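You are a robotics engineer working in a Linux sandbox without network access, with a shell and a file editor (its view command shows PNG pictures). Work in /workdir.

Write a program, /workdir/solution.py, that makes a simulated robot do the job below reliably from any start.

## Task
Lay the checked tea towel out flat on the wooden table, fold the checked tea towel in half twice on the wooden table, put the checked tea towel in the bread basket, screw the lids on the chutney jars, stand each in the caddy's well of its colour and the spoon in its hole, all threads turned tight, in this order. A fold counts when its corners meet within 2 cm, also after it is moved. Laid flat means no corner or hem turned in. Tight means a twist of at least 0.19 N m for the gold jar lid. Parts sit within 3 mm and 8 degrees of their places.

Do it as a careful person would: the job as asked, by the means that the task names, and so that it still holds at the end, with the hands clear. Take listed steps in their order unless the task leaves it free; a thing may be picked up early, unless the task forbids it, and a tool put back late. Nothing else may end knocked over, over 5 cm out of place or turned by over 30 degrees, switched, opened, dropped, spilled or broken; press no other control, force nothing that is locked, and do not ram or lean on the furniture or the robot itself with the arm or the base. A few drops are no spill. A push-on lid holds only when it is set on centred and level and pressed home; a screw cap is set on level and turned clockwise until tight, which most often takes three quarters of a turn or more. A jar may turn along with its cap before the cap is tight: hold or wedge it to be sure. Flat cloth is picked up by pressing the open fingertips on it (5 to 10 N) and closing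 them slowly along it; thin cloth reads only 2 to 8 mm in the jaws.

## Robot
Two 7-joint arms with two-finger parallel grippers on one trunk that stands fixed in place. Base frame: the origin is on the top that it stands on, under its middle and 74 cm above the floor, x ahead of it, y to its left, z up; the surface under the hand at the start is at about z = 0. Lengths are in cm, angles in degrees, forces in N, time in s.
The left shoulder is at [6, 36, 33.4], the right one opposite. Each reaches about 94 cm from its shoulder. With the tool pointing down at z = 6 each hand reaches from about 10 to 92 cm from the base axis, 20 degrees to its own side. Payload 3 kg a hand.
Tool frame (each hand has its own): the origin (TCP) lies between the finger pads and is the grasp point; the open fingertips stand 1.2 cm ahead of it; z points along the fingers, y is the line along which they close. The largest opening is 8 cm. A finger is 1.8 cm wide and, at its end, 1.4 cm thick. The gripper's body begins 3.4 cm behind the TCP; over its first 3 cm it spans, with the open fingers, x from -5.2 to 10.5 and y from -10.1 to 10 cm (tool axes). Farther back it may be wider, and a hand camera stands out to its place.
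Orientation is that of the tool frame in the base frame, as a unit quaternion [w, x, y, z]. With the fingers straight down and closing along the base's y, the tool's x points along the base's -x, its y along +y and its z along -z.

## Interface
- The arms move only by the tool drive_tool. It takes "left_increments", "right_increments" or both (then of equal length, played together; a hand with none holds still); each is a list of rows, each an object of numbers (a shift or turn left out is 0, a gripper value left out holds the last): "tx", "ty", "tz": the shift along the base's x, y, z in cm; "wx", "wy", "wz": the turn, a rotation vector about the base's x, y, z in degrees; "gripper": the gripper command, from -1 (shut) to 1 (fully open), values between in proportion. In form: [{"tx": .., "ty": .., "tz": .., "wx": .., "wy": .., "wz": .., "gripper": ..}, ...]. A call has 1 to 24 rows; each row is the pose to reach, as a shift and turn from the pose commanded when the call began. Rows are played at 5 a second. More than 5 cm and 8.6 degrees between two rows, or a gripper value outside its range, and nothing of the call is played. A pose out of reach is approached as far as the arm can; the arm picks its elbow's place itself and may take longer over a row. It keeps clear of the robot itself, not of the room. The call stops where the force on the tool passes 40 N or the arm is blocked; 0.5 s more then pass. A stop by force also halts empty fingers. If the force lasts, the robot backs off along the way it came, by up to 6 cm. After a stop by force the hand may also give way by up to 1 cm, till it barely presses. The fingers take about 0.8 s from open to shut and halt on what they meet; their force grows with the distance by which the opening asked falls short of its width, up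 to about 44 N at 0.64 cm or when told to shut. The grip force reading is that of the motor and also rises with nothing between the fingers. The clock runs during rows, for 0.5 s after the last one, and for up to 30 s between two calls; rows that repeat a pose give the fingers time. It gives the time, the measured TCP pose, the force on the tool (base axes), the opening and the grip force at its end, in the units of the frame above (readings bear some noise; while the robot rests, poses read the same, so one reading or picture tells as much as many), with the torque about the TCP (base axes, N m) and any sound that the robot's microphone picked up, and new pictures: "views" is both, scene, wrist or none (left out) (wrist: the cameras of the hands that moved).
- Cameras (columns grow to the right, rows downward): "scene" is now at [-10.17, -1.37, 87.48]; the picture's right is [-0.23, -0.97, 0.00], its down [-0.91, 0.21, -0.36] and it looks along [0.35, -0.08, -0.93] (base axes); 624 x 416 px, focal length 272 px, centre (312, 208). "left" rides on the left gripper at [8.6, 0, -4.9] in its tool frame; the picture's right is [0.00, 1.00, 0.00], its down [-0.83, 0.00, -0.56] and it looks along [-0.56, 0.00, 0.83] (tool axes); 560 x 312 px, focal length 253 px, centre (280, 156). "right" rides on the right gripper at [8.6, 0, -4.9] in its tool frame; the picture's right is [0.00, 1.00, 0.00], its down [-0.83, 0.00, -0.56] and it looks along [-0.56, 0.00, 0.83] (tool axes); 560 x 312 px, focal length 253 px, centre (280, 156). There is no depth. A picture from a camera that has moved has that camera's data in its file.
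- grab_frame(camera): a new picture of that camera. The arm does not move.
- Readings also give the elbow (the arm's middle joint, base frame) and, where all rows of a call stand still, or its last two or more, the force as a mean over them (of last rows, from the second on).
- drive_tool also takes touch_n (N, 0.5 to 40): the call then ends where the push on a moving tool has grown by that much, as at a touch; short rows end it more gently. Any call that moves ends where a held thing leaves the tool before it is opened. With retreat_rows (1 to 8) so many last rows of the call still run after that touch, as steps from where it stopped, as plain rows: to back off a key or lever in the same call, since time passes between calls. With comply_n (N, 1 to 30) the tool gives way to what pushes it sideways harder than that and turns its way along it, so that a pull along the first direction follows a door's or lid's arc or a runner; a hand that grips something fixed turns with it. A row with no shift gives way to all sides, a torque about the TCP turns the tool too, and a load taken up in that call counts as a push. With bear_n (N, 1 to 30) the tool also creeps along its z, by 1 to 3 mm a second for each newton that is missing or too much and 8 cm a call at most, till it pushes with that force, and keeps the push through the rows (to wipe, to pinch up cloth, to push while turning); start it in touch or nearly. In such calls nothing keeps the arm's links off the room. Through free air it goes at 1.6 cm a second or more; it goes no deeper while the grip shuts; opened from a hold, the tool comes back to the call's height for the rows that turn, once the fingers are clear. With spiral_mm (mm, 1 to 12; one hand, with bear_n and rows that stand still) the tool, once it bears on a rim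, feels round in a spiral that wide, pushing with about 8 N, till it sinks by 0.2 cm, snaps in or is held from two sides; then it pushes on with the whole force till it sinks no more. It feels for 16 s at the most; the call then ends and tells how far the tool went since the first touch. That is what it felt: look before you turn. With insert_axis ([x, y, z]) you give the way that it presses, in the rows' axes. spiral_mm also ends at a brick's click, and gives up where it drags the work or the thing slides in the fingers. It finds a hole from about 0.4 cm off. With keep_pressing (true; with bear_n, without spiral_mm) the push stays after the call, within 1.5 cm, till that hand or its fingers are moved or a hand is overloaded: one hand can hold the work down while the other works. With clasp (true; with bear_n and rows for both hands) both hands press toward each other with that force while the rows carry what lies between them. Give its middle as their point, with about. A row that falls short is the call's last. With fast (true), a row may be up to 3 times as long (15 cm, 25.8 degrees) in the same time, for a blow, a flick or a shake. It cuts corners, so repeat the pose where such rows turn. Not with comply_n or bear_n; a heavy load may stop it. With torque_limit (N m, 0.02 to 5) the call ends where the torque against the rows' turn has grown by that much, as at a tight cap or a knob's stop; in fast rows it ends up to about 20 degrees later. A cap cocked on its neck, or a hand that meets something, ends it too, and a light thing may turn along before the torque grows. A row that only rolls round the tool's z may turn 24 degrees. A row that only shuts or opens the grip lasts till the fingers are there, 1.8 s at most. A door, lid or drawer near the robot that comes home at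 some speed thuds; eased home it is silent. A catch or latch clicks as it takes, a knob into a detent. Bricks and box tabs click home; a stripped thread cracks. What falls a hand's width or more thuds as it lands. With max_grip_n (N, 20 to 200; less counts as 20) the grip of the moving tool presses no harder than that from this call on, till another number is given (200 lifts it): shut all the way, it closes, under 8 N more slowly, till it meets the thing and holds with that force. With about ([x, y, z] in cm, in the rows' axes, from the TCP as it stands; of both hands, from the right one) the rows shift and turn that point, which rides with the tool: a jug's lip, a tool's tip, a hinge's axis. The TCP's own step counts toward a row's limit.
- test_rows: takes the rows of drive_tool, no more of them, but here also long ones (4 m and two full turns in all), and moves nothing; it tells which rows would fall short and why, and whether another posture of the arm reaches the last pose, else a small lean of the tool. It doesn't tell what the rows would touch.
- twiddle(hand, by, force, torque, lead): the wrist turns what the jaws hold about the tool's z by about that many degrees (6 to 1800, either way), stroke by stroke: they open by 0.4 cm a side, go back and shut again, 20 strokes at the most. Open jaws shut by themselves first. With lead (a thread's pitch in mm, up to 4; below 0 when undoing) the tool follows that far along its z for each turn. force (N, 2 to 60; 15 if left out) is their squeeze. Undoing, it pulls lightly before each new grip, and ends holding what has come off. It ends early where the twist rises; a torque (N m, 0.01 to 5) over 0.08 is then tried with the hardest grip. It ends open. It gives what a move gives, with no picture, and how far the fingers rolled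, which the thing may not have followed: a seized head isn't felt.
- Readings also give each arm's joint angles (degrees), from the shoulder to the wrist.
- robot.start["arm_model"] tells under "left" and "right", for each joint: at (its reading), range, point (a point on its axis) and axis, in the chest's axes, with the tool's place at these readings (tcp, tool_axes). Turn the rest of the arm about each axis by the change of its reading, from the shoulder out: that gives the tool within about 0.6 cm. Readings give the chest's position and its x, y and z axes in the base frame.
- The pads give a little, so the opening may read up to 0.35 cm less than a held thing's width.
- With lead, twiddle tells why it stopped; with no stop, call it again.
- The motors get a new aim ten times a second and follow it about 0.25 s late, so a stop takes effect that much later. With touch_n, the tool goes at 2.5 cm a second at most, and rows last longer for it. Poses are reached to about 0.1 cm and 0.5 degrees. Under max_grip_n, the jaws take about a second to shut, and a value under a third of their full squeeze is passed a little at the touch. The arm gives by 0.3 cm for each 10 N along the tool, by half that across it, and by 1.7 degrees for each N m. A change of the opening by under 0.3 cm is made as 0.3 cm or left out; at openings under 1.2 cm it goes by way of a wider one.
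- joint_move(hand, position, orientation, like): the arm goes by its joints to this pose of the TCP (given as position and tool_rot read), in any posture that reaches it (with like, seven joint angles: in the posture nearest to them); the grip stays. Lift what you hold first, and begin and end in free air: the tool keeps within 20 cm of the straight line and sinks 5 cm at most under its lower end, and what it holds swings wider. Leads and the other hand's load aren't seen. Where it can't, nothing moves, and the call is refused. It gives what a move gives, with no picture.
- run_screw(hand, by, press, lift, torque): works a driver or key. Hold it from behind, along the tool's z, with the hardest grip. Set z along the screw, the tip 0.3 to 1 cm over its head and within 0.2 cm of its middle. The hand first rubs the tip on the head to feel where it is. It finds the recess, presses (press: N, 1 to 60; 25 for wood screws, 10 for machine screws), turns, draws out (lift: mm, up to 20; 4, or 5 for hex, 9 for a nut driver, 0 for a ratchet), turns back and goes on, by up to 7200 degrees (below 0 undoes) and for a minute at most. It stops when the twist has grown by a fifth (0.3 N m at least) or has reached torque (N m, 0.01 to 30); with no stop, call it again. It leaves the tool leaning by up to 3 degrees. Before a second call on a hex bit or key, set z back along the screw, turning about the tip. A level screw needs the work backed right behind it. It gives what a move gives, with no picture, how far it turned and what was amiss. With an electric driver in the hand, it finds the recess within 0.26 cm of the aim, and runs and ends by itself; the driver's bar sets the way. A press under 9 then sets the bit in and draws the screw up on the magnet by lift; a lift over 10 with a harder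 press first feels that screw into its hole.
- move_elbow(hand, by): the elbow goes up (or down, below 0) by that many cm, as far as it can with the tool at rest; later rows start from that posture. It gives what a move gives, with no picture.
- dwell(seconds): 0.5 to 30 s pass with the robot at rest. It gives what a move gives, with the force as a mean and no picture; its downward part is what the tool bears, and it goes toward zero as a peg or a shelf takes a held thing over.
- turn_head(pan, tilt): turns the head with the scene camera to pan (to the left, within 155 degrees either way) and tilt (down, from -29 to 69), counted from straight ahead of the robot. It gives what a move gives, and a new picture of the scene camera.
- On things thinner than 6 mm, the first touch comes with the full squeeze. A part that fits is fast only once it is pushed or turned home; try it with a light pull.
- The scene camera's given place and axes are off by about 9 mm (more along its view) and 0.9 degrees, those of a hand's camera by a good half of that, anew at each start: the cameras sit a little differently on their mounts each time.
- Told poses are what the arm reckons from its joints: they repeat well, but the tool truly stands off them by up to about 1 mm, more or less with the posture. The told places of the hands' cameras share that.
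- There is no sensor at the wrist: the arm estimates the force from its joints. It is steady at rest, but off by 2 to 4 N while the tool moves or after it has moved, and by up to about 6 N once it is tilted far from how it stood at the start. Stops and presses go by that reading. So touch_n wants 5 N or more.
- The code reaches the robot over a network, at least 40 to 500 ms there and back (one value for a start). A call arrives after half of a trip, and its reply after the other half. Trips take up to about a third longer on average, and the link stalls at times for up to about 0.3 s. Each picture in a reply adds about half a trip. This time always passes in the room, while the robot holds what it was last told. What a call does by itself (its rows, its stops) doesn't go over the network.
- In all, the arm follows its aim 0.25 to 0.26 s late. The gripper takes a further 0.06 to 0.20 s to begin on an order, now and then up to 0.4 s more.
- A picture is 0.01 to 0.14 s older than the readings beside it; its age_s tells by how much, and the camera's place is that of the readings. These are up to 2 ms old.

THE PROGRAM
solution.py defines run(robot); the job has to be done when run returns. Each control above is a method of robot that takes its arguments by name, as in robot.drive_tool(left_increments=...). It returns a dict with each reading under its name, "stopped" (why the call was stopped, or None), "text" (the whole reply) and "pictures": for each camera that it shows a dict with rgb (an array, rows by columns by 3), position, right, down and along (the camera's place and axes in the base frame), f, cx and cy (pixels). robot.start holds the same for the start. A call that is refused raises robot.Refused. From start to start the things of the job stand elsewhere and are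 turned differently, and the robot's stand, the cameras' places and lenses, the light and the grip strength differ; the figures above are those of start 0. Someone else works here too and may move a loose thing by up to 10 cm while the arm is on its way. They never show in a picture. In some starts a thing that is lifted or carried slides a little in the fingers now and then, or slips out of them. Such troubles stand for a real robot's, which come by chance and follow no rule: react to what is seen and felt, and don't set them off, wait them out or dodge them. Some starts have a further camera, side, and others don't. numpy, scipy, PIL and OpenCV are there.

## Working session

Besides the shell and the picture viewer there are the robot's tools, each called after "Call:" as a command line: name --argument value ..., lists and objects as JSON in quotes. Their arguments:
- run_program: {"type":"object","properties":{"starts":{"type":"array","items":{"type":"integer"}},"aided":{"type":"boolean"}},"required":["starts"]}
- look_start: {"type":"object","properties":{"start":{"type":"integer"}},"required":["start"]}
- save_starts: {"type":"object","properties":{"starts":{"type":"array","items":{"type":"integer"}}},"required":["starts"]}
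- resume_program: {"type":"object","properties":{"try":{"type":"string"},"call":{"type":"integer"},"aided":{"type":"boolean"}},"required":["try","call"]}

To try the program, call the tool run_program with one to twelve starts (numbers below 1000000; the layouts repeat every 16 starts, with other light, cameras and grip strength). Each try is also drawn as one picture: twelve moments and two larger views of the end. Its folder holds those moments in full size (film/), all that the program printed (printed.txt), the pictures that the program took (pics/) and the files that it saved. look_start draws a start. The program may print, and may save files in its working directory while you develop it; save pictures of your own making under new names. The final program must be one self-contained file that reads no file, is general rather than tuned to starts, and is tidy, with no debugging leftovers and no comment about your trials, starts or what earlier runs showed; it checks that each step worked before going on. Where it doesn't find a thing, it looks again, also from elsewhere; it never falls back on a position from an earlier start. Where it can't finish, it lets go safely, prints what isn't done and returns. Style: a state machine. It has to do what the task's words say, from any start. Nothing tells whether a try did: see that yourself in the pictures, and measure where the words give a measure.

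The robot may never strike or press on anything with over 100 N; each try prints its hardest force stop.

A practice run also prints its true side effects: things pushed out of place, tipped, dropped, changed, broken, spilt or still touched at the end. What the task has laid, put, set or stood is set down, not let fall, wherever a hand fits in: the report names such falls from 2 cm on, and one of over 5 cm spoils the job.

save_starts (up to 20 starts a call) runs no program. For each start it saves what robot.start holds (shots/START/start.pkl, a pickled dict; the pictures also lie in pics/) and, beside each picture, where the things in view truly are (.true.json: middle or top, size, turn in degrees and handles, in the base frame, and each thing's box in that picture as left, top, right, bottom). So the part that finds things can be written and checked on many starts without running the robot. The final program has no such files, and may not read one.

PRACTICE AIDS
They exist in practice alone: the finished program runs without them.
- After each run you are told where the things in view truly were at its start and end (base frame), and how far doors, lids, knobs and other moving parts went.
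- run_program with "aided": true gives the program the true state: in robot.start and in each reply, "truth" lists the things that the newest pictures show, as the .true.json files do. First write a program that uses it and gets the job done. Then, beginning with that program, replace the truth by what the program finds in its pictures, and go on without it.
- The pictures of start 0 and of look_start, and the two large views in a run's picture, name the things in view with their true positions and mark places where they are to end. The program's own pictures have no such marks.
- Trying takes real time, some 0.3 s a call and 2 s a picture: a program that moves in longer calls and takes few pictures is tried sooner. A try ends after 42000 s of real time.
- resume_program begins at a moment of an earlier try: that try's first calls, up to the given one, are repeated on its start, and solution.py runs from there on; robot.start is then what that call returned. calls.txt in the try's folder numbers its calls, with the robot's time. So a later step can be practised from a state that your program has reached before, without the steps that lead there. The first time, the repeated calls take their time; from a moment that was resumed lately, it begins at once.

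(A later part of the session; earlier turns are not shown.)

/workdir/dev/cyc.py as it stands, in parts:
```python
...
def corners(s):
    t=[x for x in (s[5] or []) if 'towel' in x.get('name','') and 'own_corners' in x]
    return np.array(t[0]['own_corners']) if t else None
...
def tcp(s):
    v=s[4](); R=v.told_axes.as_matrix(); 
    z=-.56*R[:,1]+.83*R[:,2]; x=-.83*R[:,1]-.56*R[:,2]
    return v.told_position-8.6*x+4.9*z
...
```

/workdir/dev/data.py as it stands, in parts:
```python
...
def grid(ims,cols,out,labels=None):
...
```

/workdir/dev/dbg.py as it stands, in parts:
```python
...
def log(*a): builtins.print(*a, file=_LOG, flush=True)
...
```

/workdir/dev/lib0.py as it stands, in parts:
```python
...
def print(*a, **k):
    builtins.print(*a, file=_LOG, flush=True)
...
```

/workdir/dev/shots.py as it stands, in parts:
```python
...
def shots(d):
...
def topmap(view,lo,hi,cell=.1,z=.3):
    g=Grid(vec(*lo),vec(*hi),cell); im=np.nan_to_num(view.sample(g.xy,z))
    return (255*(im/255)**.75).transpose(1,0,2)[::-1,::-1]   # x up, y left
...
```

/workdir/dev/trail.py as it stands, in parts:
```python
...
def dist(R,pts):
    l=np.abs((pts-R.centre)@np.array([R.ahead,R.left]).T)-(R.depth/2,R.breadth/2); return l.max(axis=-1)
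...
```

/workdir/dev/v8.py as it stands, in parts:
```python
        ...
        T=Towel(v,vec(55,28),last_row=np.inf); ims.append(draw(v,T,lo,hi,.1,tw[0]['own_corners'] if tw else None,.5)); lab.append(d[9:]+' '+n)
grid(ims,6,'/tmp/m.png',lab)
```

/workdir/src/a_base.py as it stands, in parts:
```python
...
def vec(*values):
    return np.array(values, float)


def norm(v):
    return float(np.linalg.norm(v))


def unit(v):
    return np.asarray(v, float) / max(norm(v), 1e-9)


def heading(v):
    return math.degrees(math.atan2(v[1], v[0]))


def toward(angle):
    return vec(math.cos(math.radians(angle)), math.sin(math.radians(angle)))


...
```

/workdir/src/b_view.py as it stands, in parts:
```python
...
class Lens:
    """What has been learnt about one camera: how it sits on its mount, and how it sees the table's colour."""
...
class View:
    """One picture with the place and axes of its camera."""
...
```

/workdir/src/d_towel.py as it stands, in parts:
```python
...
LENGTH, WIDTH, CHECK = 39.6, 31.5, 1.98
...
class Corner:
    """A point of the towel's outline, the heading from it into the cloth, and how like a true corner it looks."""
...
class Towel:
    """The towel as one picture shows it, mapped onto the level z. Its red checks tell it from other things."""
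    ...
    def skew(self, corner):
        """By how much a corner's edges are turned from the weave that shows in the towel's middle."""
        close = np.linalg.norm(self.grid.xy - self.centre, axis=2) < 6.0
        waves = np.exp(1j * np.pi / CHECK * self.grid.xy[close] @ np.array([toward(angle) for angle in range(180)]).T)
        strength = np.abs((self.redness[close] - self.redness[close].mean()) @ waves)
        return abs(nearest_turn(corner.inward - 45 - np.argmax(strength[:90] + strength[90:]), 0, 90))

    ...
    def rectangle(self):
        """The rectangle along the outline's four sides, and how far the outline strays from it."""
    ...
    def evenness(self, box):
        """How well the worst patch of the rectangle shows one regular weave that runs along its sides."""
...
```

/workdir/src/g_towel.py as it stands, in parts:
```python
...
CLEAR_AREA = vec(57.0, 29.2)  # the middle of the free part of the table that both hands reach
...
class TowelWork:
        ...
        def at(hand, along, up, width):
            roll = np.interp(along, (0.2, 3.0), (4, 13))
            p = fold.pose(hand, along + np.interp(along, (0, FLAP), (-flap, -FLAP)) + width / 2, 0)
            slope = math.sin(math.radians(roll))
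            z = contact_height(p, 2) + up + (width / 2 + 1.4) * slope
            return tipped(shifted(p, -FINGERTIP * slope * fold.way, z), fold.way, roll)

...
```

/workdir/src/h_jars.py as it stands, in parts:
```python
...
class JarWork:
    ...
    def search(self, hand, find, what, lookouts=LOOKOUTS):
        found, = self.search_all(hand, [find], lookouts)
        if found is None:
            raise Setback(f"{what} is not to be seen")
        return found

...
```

View /tmp/m.png

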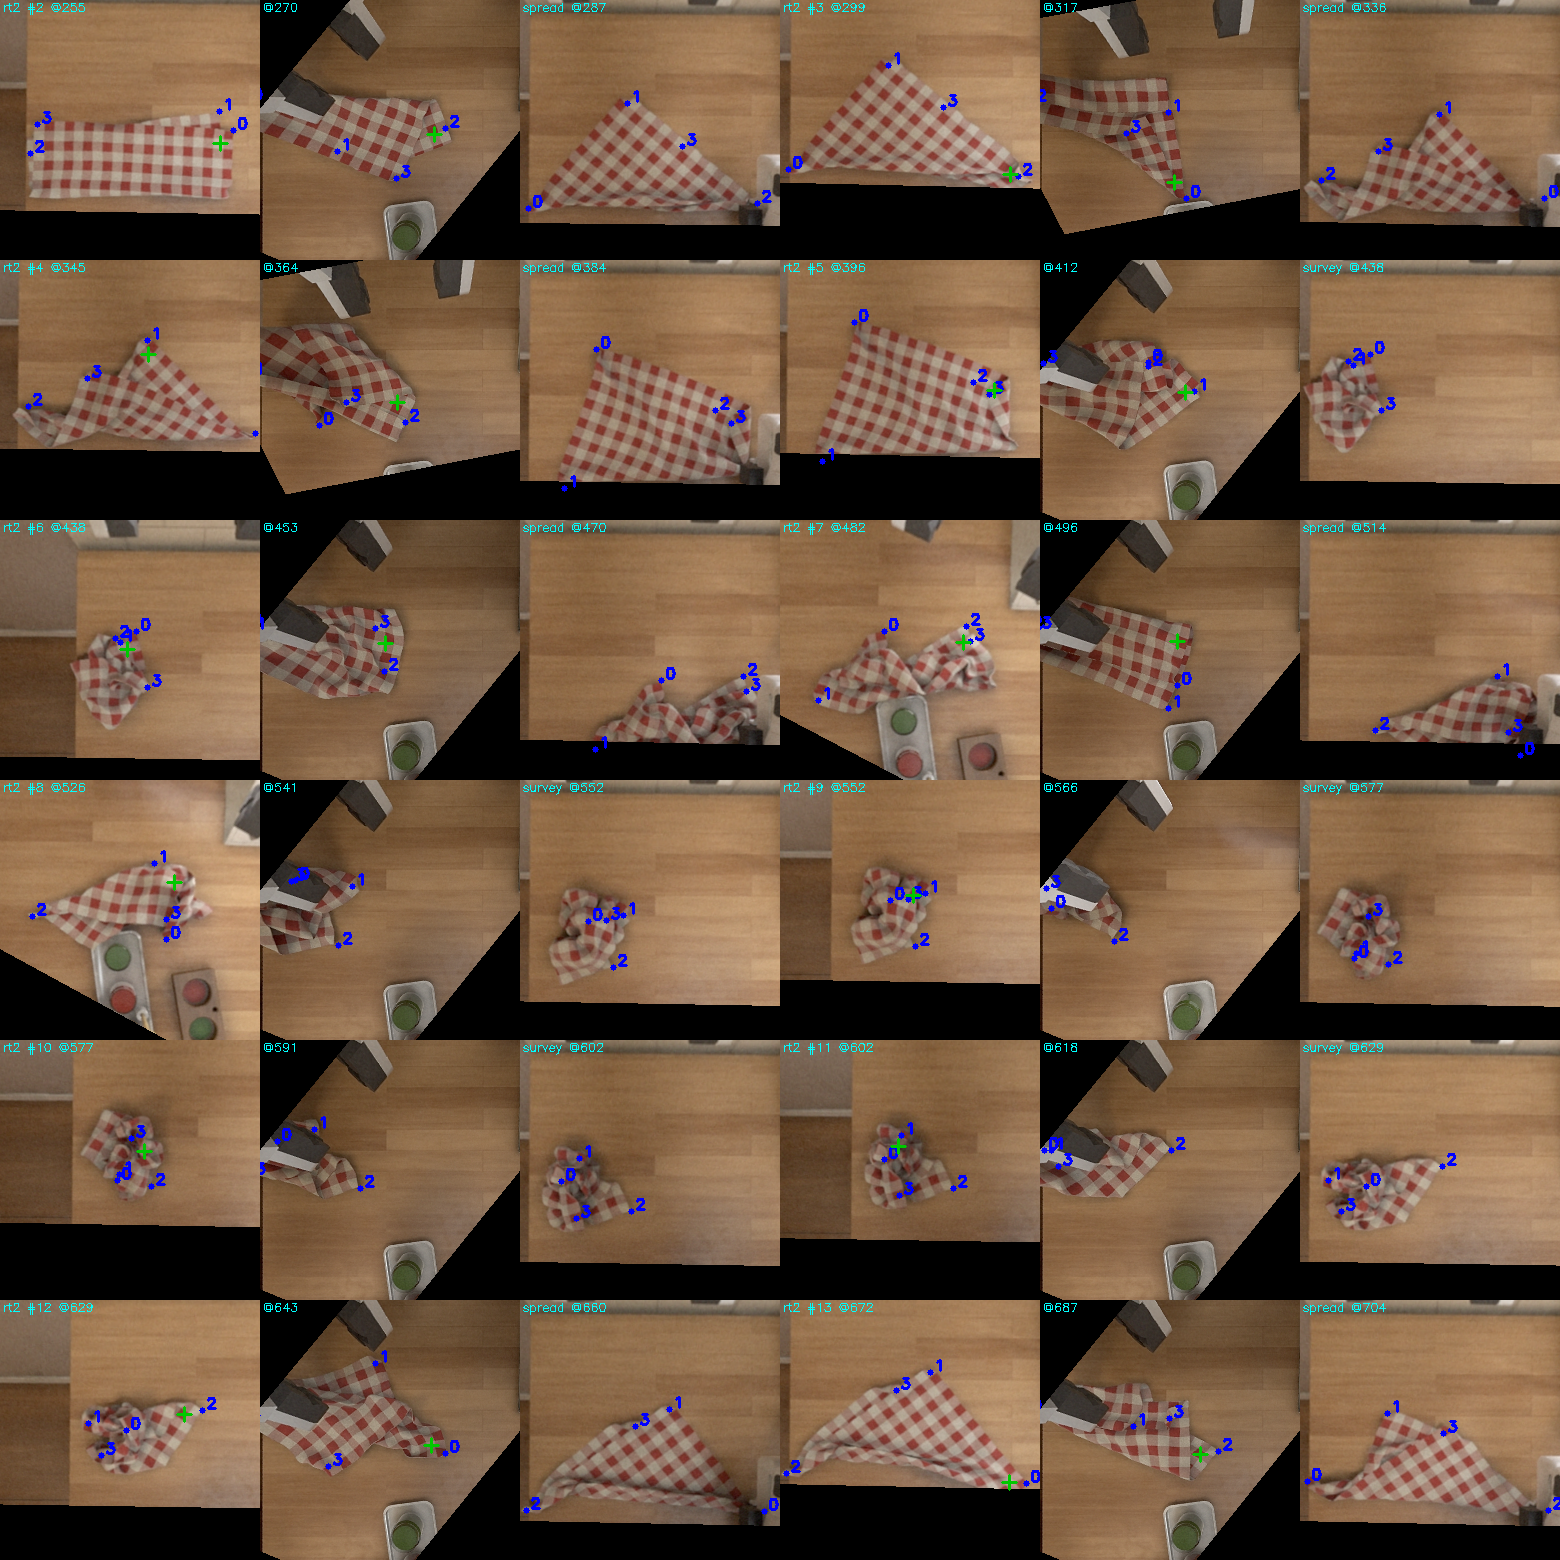

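```bash
cd /workdir/dev; cat env.py | head -20; cat > tri.py <<'E'
from cyc import *
import pickle
D=[]
for d in sorted(glob.glob('/workdir/runs/200_*'))+sorted(glob.glob('/workdir/runs/176_*')):
    try: S=shots(d)
    except Exception as e: print(d,e); continue
    for i,s in enumerate(S):
        if s[0]=='spread_from_edge' and S[i-1][0]!=s[0]:
            v=s[4](); T=Towel(v,CLEAR_AREA,32)
            if T.found and T.area>430: D.append((d.split('/')[-1],s[2],s[1],v,corners(s)))
pickle.dump([(a,b,c,dict(rgb=v.rgb.astype(np.uint8),f=v.f,cx=v.centre[0]+.5,cy=v.centre[1]+.5,position=v.told_position,right=v.told_axes.as_matrix()[:,0],down=v.told_axes.as_matrix()[:,1],along=v.told_axes.as_matrix()[:,2]),v.lens.mount,v.lens.wood,C) for a,b,c,v,C in D],open('/tmp/tri.pkl','wb'))
print(len(D),sum(x[2]>1 for x in D))
E
time python3 tri.py
```

```text
import sys,glob; sys.path.insert(0,'/workdir/dev')
from data import pics,grid
for _f in sorted(glob.glob('/workdir/src/[a-y]_*.py')): exec(compile(open(_f).read(),_f,'exec'))
np.set_printoptions(precision=2,suppress=True,linewidth=200)
def tt(T,name): return [t for t in T if name in t['name'] and 'centre' in t]
59 41
real	0m8.107s
user	0m7.780s
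sys	0m0.541s
```

```bash
cd /workdir/dev; cat > tri2.py <<'E'
from cyc import *
import pickle
def load():
    out=[]
    for a,b,c,p,m,w,C in pickle.load(open('/tmp/tri.pkl','rb')):
        L=Lens(); L.mount=m; L.wood=w; out.append((a,b,c,View(p,L),C))
    return out
def regularity(T,xy,r=3.6):
    steps=np.arange(-r,r+.1,.4); patch=np.array([p for p in itertools.product(steps,steps) if norm(p)<=r])
    red=T.grid.at(T.redness,xy+patch); red=red-red.mean()
    st=np.abs(red@np.exp(1j*np.pi/CHECK*patch@np.array([toward(a) for a in range(0,180,2)]).T))**2
    first=st.argmax(); second=np.roll(st,-first)[35:56].max()
    return 2*(st[first]+second)/len(red)/(red@red)
def apex(T,tip,side):
    # side 1: left tip
    def on(r):
        ring=T.outline[np.abs(np.linalg.norm(T.outline-tip,axis=1)-r)<.15]
        return ring[ring[:,0].argmax()]
    a,b=on(17),on(27); way=unit(b-a)
    return Corner(b+(WIDTH-27.5)*way,heading(way)-135*side,0)
if __name__=='__main__':
  ims=[];lab=[]
  D=load(); D=[x for x in D if x[2]>1]+[x for x in D if x[2]==1][:1]
  for a,b,c,v,C in D[int(sys.argv[1]):int(sys.argv[2])]:
    T=Towel(v,CLEAR_AREA,32)
    lo,hi=vec(38,0),vec(72,54); cell=.14
    im=np.ascontiguousarray(topmap(v,lo,hi,cell)).astype(np.uint8); px=lambda p:(int((hi[1]-p[1])/cell),int((hi[0]-p[0])/cell))
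    for i,p in enumerate(C): cv2.circle(im,px(p),3,(0,0,255),-1)
    L=T.outline[T.outline[:,1].argmax()]; R=vec(41,3.5)
    sc=[]
    for tip,side in ((L,1),(R,-1)):
        A=apex(T,tip,side); end=A.xy+5.8*toward(A.inward); pts=np.linspace(T.centre,end,7)
        s=[regularity(T,p) for p in pts]; sc.append(min(s))
        cv2.arrowedLine(im,px(end),px(A.xy),(0,255,0),2)
    for k in T.corners(.6): cv2.circle(im,px(k.xy),7,(255,255,0),1)
    ims.append(im); lab.append('%s@%d L%.2f R%.2f'%(a[9:],b,*sc))
  grid(ims,5,'/tmp/m.png',lab)
E
python3 tri2.py 0 25
```

```text
(no output)
```

View /tmp/m.png

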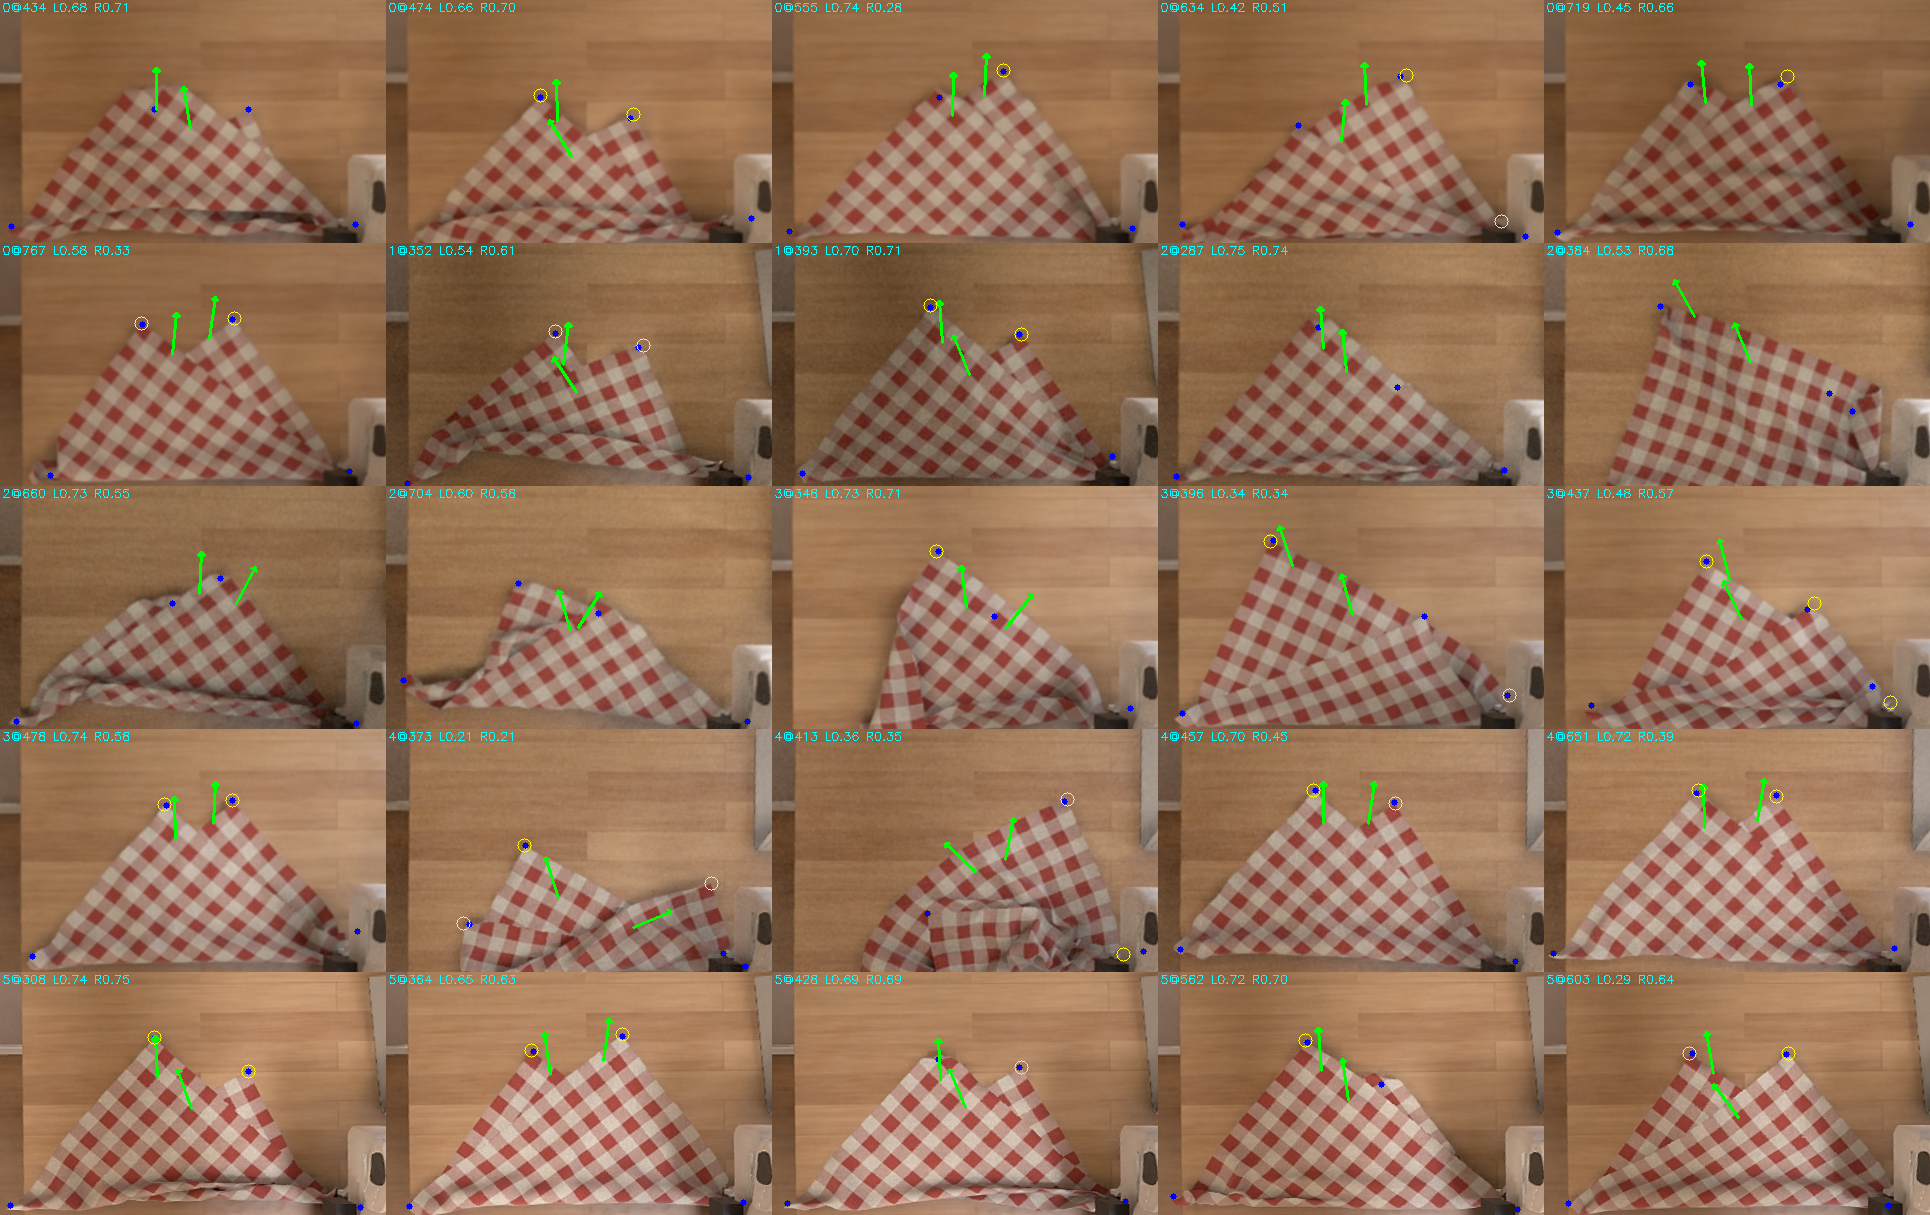

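```bash
cd /workdir/dev; python3 - <<'E'
import re
s=open('tri2.py').read()
s=s.replace("A=apex(T,tip,side); end=A.xy+5.8*toward(A.inward)","A=T.tip(toward(35*side)); sc2.append(T.skew(A)); ds.append(norm(A.xy-(40,7))); end=A.xy+5.0*toward(A.inward)").replace("sc=[]","sc=[];sc2=[];ds=[]").replace("'%s@%d L%.2f R%.2f'%(a[9:],b,*sc)","'%s@%d L%.2f R%.2f sk %.0f %.0f d %.0f %.0f'%(a[9:],b,*sc,*sc2,*ds)").replace("cell=.14","cell=.17").replace("grid(ims,5","grid(ims,6")
open('tri2.py','w').write(s)
E
python3 tri2.py 0 42
```

```text
(no output)
```

View /tmp/m.png

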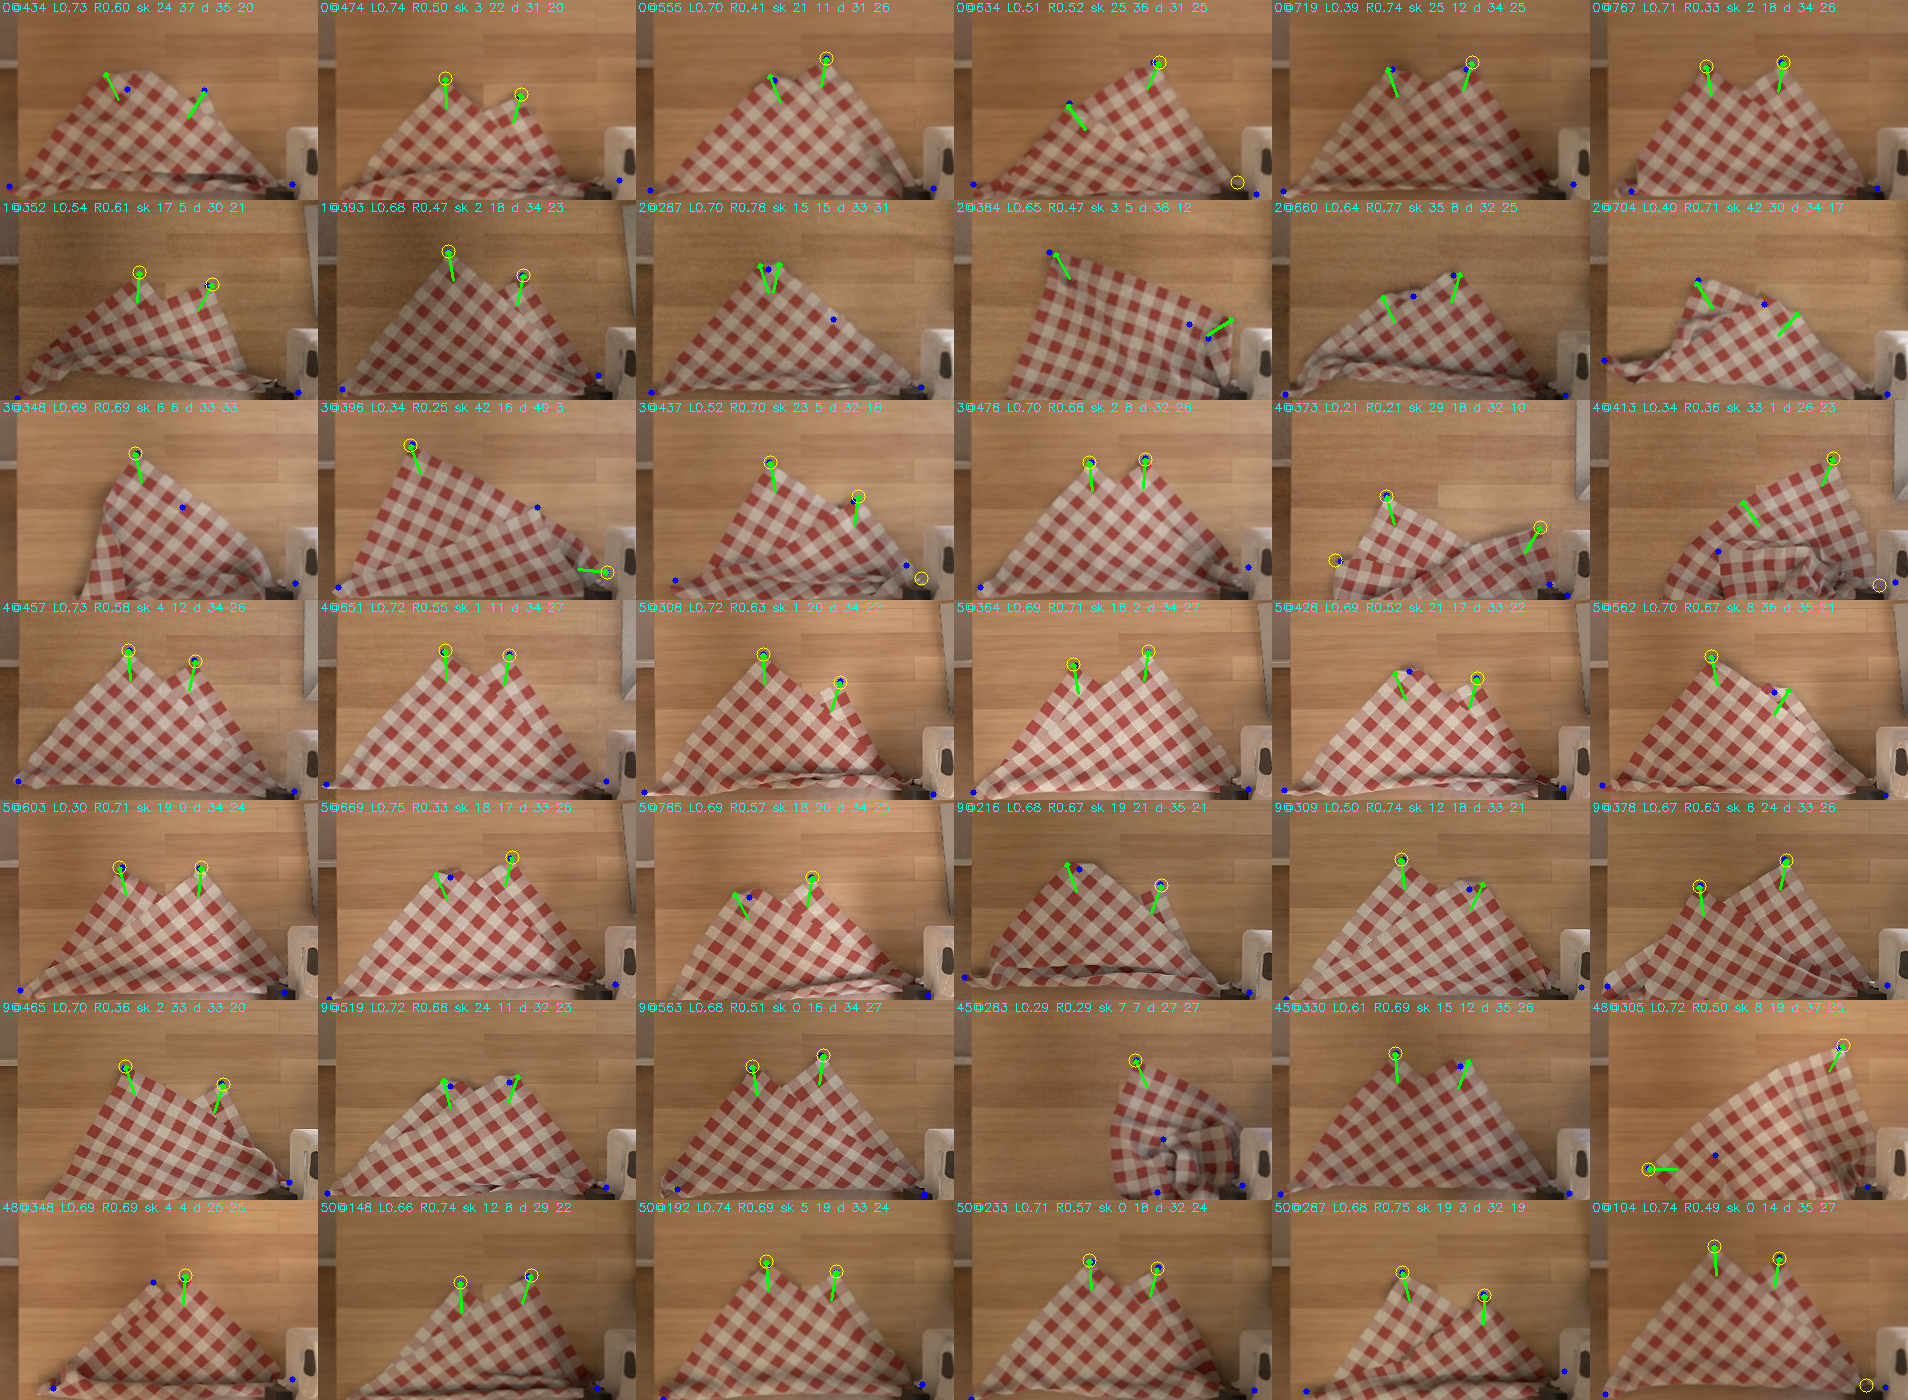

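```bash
cd /workdir/dev; python3 - <<'E'
from tri2 import *
for a,b,c,v,C in load():
    if c>1: continue
    T=Towel(v,CLEAR_AREA,32); sc=[]
    for side in (1,-1):
        A=T.tip(toward(35*side)); sc.append(min(regularity(T,p) for p in np.linspace(T.centre,A.xy+5*toward(A.inward),7)))
    print(a[-7:],np.round(sc,2),end=' | ')
print()
import re
rows=[]
for d in sorted(glob.glob('/workdir/runs/200_*')):
    t=open(d+'/log.txt').read()
    for m in re.finditer(r'pinch l \[[^\]]*\] w([0-9.]+)\nstretch_diagonal.*?call (\d+)\n(?:.*noreach.*\n)*.*look r.*\n.*top [0-9.]+ (\[\[.*\]\])',t):
        C=np.array(eval(m[3])); dist=np.sort(np.linalg.norm(C-(54,51,14),axis=1)).round().astype(int)
        rows.append((float(m[1]),d[-1],m[2],dist.tolist()))
print('; '.join('%.2f %s'%(r[0],','.join(map(str,r[3]))) for r in sorted(rows)))
ar=[]
for d in sorted(glob.glob('/workdir/runs/200_*'))+sorted(glob.glob('/workdir/runs/176_*')):
    S=shots(d)
    for i,s in enumerate(S):
        if s[0]=='lay_flat' and s[3]=='right':
            j=i-1
            while tcp(S[j])[2]<16: j-=1
            T=Towel(S[j][4](),CLEAR_AREA,32); ar.append('%s#%d %.2f'%(d[-2:],s[1],T.area/LENGTH/WIDTH))
print(ar)
E
```

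```text
_start0 [0.74 0.49] | _start1 [0.77 0.56] | _start2 [0.72 0.56] | _start3 [0.75 0.56] | _start4 [0.71 0.24] | _start5 [0.72 0.51] | _start6 [0.76 0.39] | _start9 [0.57 0.57] | start43 [0.72 0.61] | start44 [0.71 0.52] | start45 [0.72 0.58] | start46 [0.73 0.58] | start47 [0.72 0.61] | start48 [0.76 0.4 ] | start49 [0.72 0.6 ] | start50 [0.7  0.64] | start51 [0.71 0.68] | start52 [0.72 0.58] | 
0.18 3,22,32,40; 0.19 11,15,33,37; 0.19 3,24,32,43; 0.19 4,24,33,39; 0.19 3,12,21,33; 0.20 3,24,33,44; 0.20 3,24,33,44; 0.20 12,22,27,36; 0.21 3,24,32,44; 0.21 3,21,22,33; 0.21 3,26,26,31; 0.22 3,24,24,34; 0.22 4,22,32,37; 0.22 3,24,32,44; 0.22 3,22,33,40; 0.22 3,11,17,33; 0.22 3,25,33,44; 0.22 4,19,19,33; 0.22 1,19,31,40; 0.23 3,22,33,40; 0.24 3,24,29,42; 0.24 5,21,28,42; 0.24 3,25,32,43; 0.25 9,23,23,37; 0.25 3,23,33,40; 0.25 3,26,32,36; 0.25 6,7,33,36; 0.25 4,25,32,45; 0.25 4,23,32,44; 0.25 3,23,32,42; 0.25 4,22,29,44; 0.25 4,22,32,44; 0.25 5,16,31,39; 0.26 3,25,31,44; 0.26 3,21,28,44; 0.26 3,18,24,31; 0.26 0,19,30,42; 0.26 3,26,31,43; 0.26 2,25,26,34; 0.27 3,26,30,32; 0.27 4,25,30,44; 0.28 14,16,23,24; 0.29 4,4,27,33; 0.29 3,24,29,41; 0.29 4,21,24,45; 0.29 3,22,29,37; 0.29 3,22,28,40; 0.29 3,22,29,39; 0.29 4,21,30,45; 0.29 4,25,28,30; 0.31 13,15,18,18; 0.31 13,21,21,28; 0.31 2,3,27,30; 0.31 3,22,29,44; 0.32 2,3,28,33; 0.33 1,3,33,33; 0.33 4,20,30,39; 0.34 5,9,14,17; 0.34 11,12,34,36; 0.36 2,3,28,32; 0.38 3,16,32,41; 0.40 3,5,14,22; 0.40 3,12,20,32; 0.42 8,15,23,23; 0.43 6,17,27,39; 0.64 10,13,18,25; 0.73 6,13,14,29
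['t0#1 0.72', 't0#2 0.60', 't1#1 0.68', 't1#2 0.65', 't1#3 0.98', 't2#1 0.69', 't2#2 0.52', 't2#3 0.52', 't3#1 0.68', 't3#2 0.68', 't3#3 0.71', 't3#4 1.00', 't4#1 0.67', 't4#2 0.68', 't4#3 0.84', 't5#1 0.71', 't5#2 0.55', 't5#3 0.49', 't5#4 0.51', 't5#5 0.52', 't6#1 0.71', 't9#1 0.81', 't9#2 0.93', 't9#3 1.00', '43#1 0.70', '44#1 0.73', '45#1 0.69', '46#1 0.71', '47#1 0.68', '48#1 0.70', '49#1 0.71', '51#1 0.77', '52#1 0.69']
```

```bash
cd /workdir; grep POSTS runs/200_start9/log.txt | cut -c1-600; grep -n -B6 -A1 "SETBACK there is no room" runs/200_start9/log.txt | grep -v "^--" | cut -c1-170 | sed -n 1,26p;  grep -n -B5 -A1 "SETBACK there is no room" runs/200_start1/log.txt | cut -c1-170| tail -7; grep -h -B3 "fell short" runs/200_start[0569]/log.txt | cut -c1-150 | head -40; grep -n "posts" src/h_jars.py
```

```text
POSTS [[31.351031715876417, 17.330328827034432, 5.0, 2.7], [31.351031715876417, 17.330328827034432, 2.7, 5.7], [23.441588644366366, 17.473843172924674, 5.0, 2.7], [23.441588644366366, 17.473843172924674, 2.7, 5.7]]
105-hang_from_corner  615.8 call 318
106-   press l F4.7 dz0.03 r0.12
107-   pinch l [  58.3    31.45 -175.24] w0.21
108-stretch_diagonal  652.1 call 330
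109-   look r False [47.93 30.88] 14.1x14.1 y-4.8 s4.40 e0.20 (55.8,25.7|0.76) 
110-         open 0.28 top 14.6 [[51.1,23.5,0.6],[52.3,29.0,0.1],[42.9,31.1,1.3],[53.2,53.7,14.6]] 
111:SETBACK there is no room for the hand at the towel
112-stretch_diagonal: there is no room for the hand at the towel
223-         open 0.97 top 1.5 [[70.4,48.8,0.1],[41.3,46.9,1.3],[40.0,9.7,0.3],[70.1,9.6,0.1]] 
224-smooth  1353.2 call 653
225-survey  1362.2 call 658
226-   look l True [58.68 29.32] 31.7x39.5 y-0.1 s1.23 e0.90 (43.1,9.4|0.86) (74.0,49.4|0.83) (73.7,9.2|0.65) 
227-         open 0.98 top 1.2 [[73.9,49.1,0.1],[45.1,46.8,1.1],[43.0,10.0,0.7],[73.8,9.6,0.1]] 
228-smooth  1364.8 call 661
229:SETBACK there is no room for the hand at the towel
230-smooth: there is no room for the hand at the towel
240-         open 0.96 top 1.7 [[70.4,48.8,0.1],[40.9,46.8,1.2],[39.7,9.8,0.3],[70.1,9.4,0.1]] 
241-bring_back  1432.8 call 695
242-survey  1441.8 call 700
243-   look l True [58.8  29.72] 31.7x39.6 y-0.9 s1.19 e0.90 (74.6,49.6|0.85) (42.8,9.9|0.84) (73.6,9.5|0.65) 
244-         open 0.98 top 1.2 [[74.4,49.3,0.1],[45.2,47.5,1.2],[42.8,10.7,0.9],[73.6,9.8,0.1]] 
245-fold_once  1444.4 call 703
246:SETBACK there is no room for the hands at the towel
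247-fold_once: there is no room for the hands at the towel
248-recover  1444.4 call 703
249-survey  1455.6 call 711
146-smooth  848.5 call 442
147-survey  858.0 call 447
148-   look l True [56.03 31.13] 31.5x39.3 y4.2 s1.37 e0.79 (72.7,12.7|0.87) (69.7,52.2|0.84) (42.2,9.9|0.77) 
149-         open 0.97 top 1.6 [[41.7,10.6,0.9],[72.2,12.9,1.2],[69.4,52.2,-0.3],[39.5,48.7,0.1]] 
150-smooth  861.3 call 450
151:SETBACK there is no room for the hand at the towel
152-smooth: there is no room for the hand at the towel
   press r F5.9 dz0.07 r0.15
   pinch r [51.37 27.44 95.35] w0.38
   taut 32.1 [ 0.4 -1.8 -0.8]
SETBACK the left hand fell short of [41.0, 47.0, 3.0, -90.0, 0.0, 0.0]
stretch_diagonal: the left hand fell short of [41.0, 47.0, 3.0, -90.0, 0.0, 0.0]
--
   press r F4.4 dz-0.03 r0.07
   pinch r [ 49.44  26.13 101.21] w0.31
   taut 31.6 [ 0.  -2.  -1.1]
SETBACK the left hand fell short of [41.0, 47.0, 3.0, -90.0, 0.0, 0.0]
stretch_diagonal: the left hand fell short of [41.0, 47.0, 3.0, -90.0, 0.0, 0.0]
--
   press r F2.9 dz-0.03 r0.16
   pinch r [ 48.67  27.37 102.26] w0.34
   taut 31.7 [ 1.7 -0.1 -0.9]
SETBACK the left hand fell short of [41.0, 47.0, 3.0, -90.0, 0.0, 0.0]
stretch_diagonal: the left hand fell short of [41.0, 47.0, 3.0, -90.0, 0.0, 0.0]
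--
   press r F8.2 dz0.07 r-0.40
   pinch r [45.46 26.83 78.83] w0.29
   taut 31.3 [ 0.1 -0.6  0.2]
SETBACK the left hand fell short of [40.7, 44.0, 12.0, -91.6, 3.2, 0.4]
stretch_diagonal: the left hand fell short of [40.7, 44.0, 12.0, -91.6, 3.2, 0.4]
161:    def posts(self, but=vec(np.inf, 0)):
162:        """What stands on the table, as upright posts, leaving out the thing at `but`."""
163:        posts = [(*xy, LID_RADIUS, 6.3) for xy in self.jars.values()] + [(*xy, LID_RADIUS, z) for xy, z in self.lids]
164:        posts = [post for post in posts if norm(post[:2] - but) > 1.5]
166:            posts.append((*self.holder, 1.2, HOLDER_TOP))
168:            posts += [(*(self.caddy.centre + d * self.caddy.along), 4.4, CADDY_TOP) for d in (-4, 0, 4)]
169:        return posts
188:        self.worker.posts = [(*xy, *size) for xy in self.jars.values() for size in ((5.0, 2.7), (2.7, 5.7))]
217:            pose(self.holder, SPOON_GRIP_HEIGHT, yaw, SPOON_LEAN), 3, self.posts(self.holder))))
296:        grasps = [p for p in grasps if min(clearance(p, 2.4, self.posts()), room_at_back(p)) > 0.2]
303:        worker, posts, z = self.worker, self.posts(lid), top + 0.1
306:        grasps.sort(key=lambda g: abs(g[3] - 110) / 300 + g[4] / 100 - min(0.8, clearance(g, LID_OPENING, posts)))
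405:        posts, z = self.posts(jar), TRAY_FLOOR + CLOSED_JAR_HEIGHT - 1.0
408:            0.8, clearance(pose(jar, z, yaw), LID_OPENING, posts)))
466:        worker.travel("right", [shifted(p, z=1.5) for p in ends if clearance(p, 8.0, self.posts()) > 1], over=13, step=3.0)
479:        plans, posts = [], self.posts(middle[:2])
489:            cramped = 0.7 - min(0.7, clearance(grasp, 7.2, posts))
```

```bash
cd /workdir/dev; python3 - <<'E'
from cyc import *
ims=[];lab=[]
for run,a,b in (('200_start9',580,705),('200_start1',410,502),('200_start3',530,634),('200_start4',670,730)):
    for s in shots('/workdir/runs/'+run):
        if a<=s[2]<=b and tcp(s)[2]>20:
            v=s[4](); lo,hi=vec(35,3),vec(78,54); cell=.17
            im=np.ascontiguousarray(topmap(v,lo,hi,cell)).astype(np.uint8); px=lambda p:(int((hi[1]-p[1])/cell),int((hi[0]-p[0])/cell))
            for p in corners(s): cv2.circle(im,px(p),2,(0,0,255),-1); cv2.putText(im,'%.1f'%p[2],(px(p)[0]-10,px(p)[1]-5),0,.35,(0,0,255),1)
            T=Towel(v,CLEAR_AREA,32); bx,st=T.rectangle()
            ims.append(im); lab.append('%s@%d s%.2f e%.2f'%(run[-1],s[2],st,T.evenness(bx)))
grid(ims,6,'/tmp/m.png',lab)
import re
for d in sorted(glob.glob('/workdir/runs/200_*'))+sorted(glob.glob('/workdir/runs/176_*'))+sorted(glob.glob('/workdir/runs/189_*'))+sorted(glob.glob('/workdir/runs/190_*')):
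    try: t=open(d+'/log.txt').read()
    except Exception: continue
    m=re.search(r'\nlay_flat(.*?)\nfold_once',t,re.S)
    if m: print(d[-2:],','.join(re.findall(r' s([0-9.]+) e',m[1])),end=' | ')
E
```

```text
t0 0.49,0.54 | t1 1.38,0.45 | t2 1.12,0.54 | t3 0.64,0.51,0.47 | t4 1.44,0.55 | t5 0.75,0.60 | t6 0.74,0.77 | t9 1.93,2.25,1.90,1.15,1.23,1.15,0.81,1.19 | 43 0.61,0.43 | 44 0.54,0.32 | 45 0.40,0.44 | 46 0.56,0.43 | 47 1.32,0.48 | 48 2.57,1.05,0.39,0.36 | 49 1.35,0.63 | 51 2.55,1.44,0.43,0.45 | 52 0.44,0.57 | 53 0.54,0.46 | 54 1.64,0.31,0.38 | 55 0.50,0.46 | 56 0.60,0.42 | 57 0.55,0.64 | 58 0.40,0.31 | 59 0.48,0.41 | 60 1.39,0.35,0.46 | 61 0.51,0.48 | 62 0.52,0.36 | 63 0.46,0.38 | 64 1.08,0.47,0.31 | 
```

View /tmp/m.png

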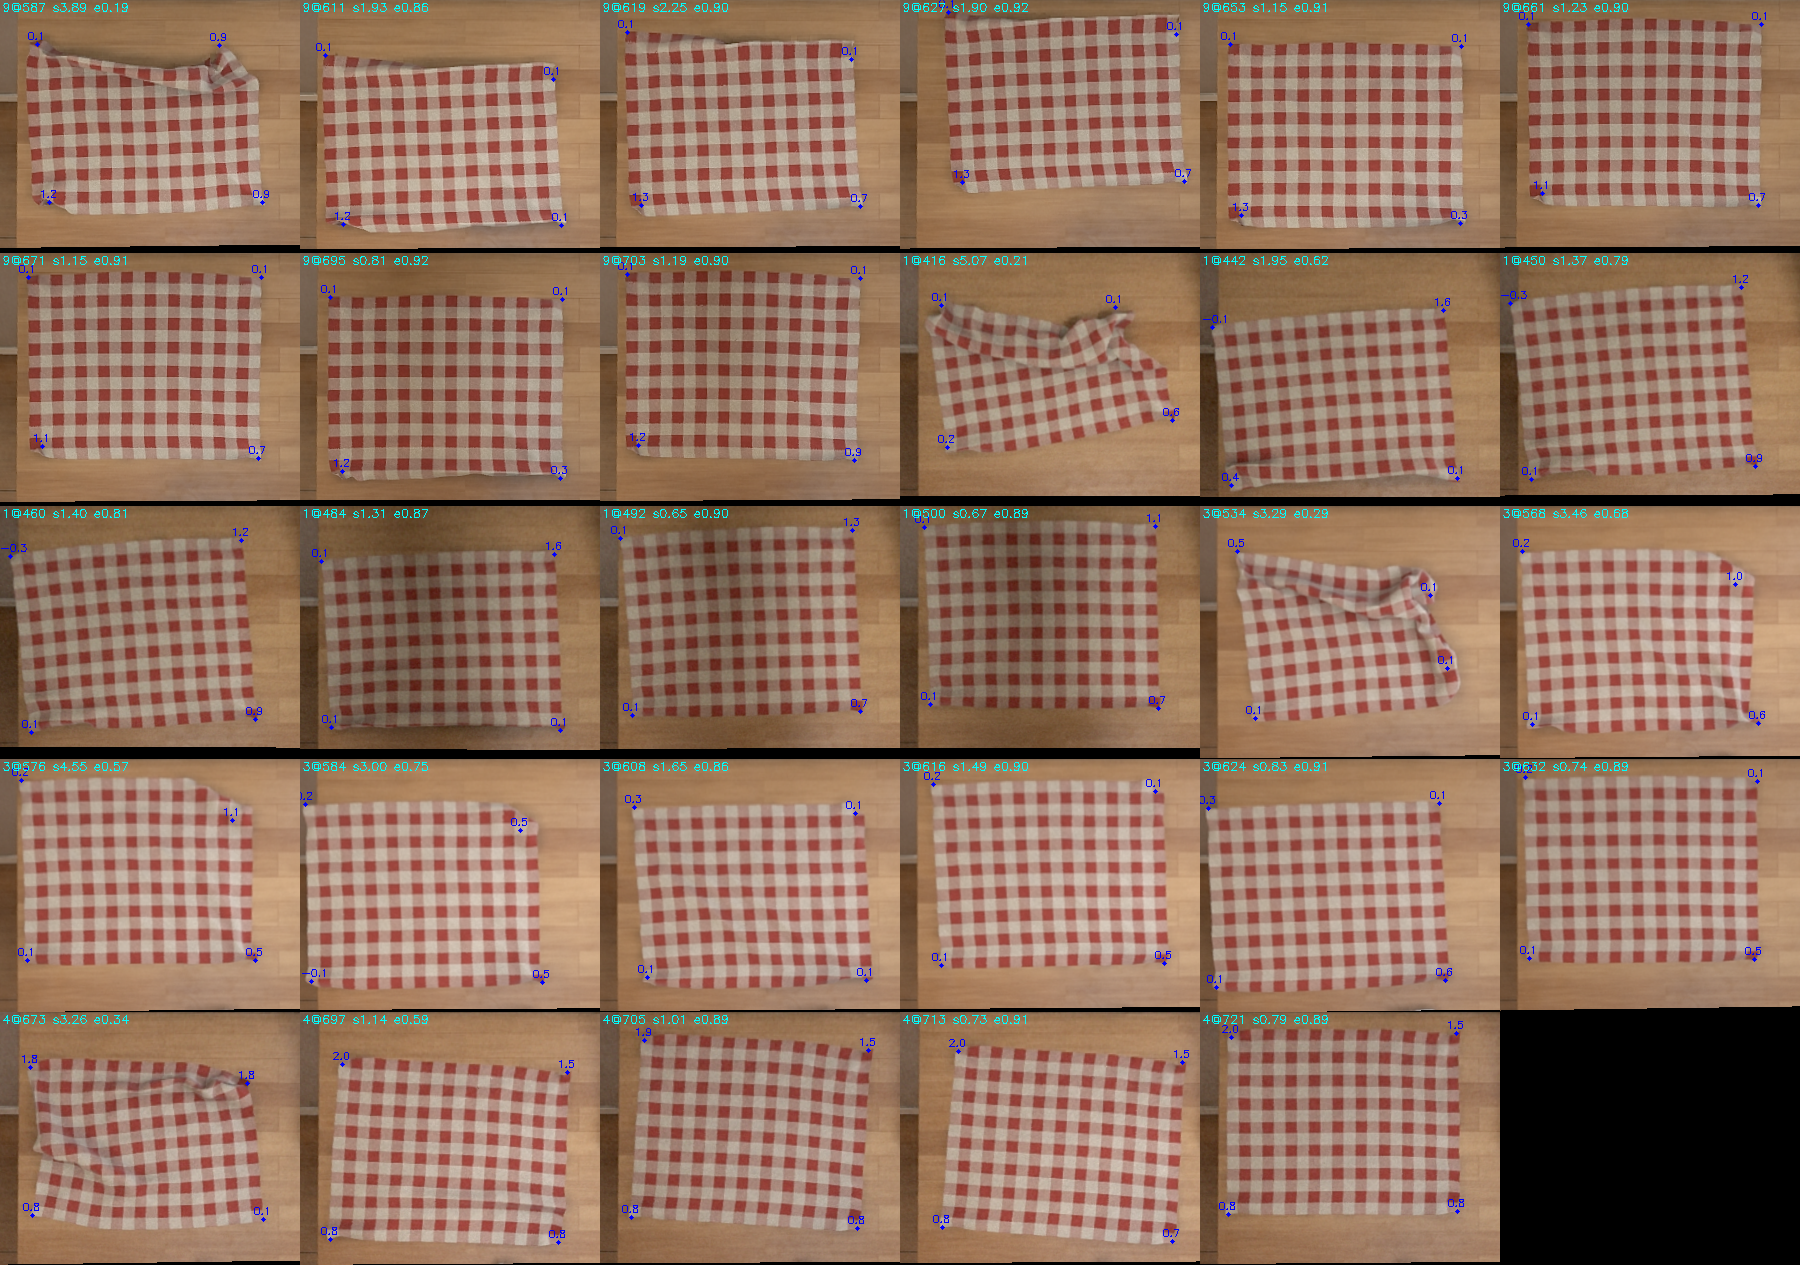

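```bash
cd /workdir/dev; python3 - <<'E'
import re,glob
for d in sorted(glob.glob('/workdir/runs/200_*'))+sorted(glob.glob('/workdir/runs/176_*'))+sorted(glob.glob('/workdir/runs/189_*'))+sorted(glob.glob('/workdir/runs/190_*')):
    try: t=open(d+'/log.txt').read()
    except Exception: continue
    for m in re.finditer(r'\nlay_flat(.*?)\nfold_once',t,re.S):
        out=[]
        for l,z in re.findall(r'look l (.*)\n.*top [0-9.]+ (\[\[.*\]\])',m[1])[-2:]:
            s=re.search(r' s([0-9.]+) e',l)[1]; k=re.findall(r'\|([0-9.]+)\)',l)
            if float(s)<1.2: out.append('n%d %s z%.1f'%(len(k),k[-1][1:] if k else '',max(c[2] for c in eval(z))))
        print(d[-2:],', '.join(out),end=' | ')
E
```

```text
t0 n4 .64 z0.4, n4 .86 z0.4 | t1 n4 .85 z0.3 | t1 n4 .70 z1.3, n4 .76 z1.1 | t2 n3 .64 z0.4, n4 .82 z0.4 | t3 n4 .85 z0.2, n4 .87 z0.2 | t3 n3 .75 z0.6, n4 .72 z0.5 | t4 n4 .78 z0.3 | t4 n4 .81 z0.1, n4 .81 z0.1 | t5 n3 .72 z0.3, n4 .78 z0.4 | t6 n2 .81 z1.2, n4 .77 z1.2 | t9 n3 .76 z1.2, n3 .65 z1.2 | 43 n4 .66 z0.4, n4 .76 z0.4 | 44 n4 .62 z0.2, n4 .82 z0.1 | 45 n4 .67 z0.2, n4 .84 z0.2 | 46 n4 .66 z0.3, n4 .84 z0.1 | 47 n4 .86 z0.2 | 48 n4 .86 z0.7, n4 .82 z0.7 | 49 n4 .72 z0.5 | 51 n4 .80 z0.4, n4 .77 z0.4 | 52 n4 .65 z0.4, n4 .83 z0.4 | 53 n4 .67 z0.2, n4 .85 z0.1 | 54 n4 .83 z0.4, n4 .83 z0.4 | 55 n4 .68 z0.3, n4 .84 z0.1 | 56 n3 .70 z0.3, n4 .85 z0.3 | 57 n4 .64 z0.3, n4 .86 z0.1 | 58 n4 .73 z0.3, n4 .85 z0.4 | 59 n4 .70 z0.3, n4 .84 z0.1 | 60 n4 .84 z0.4, n4 .83 z0.4 | 61 n4 .65 z0.3, n4 .85 z0.3 | 62 n4 .65 z0.3, n4 .83 z0.4 | 63 n3 .71 z0.3, n4 .85 z0.1 | 64 n4 .85 z0.3, n4 .83 z0.3 | 
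```

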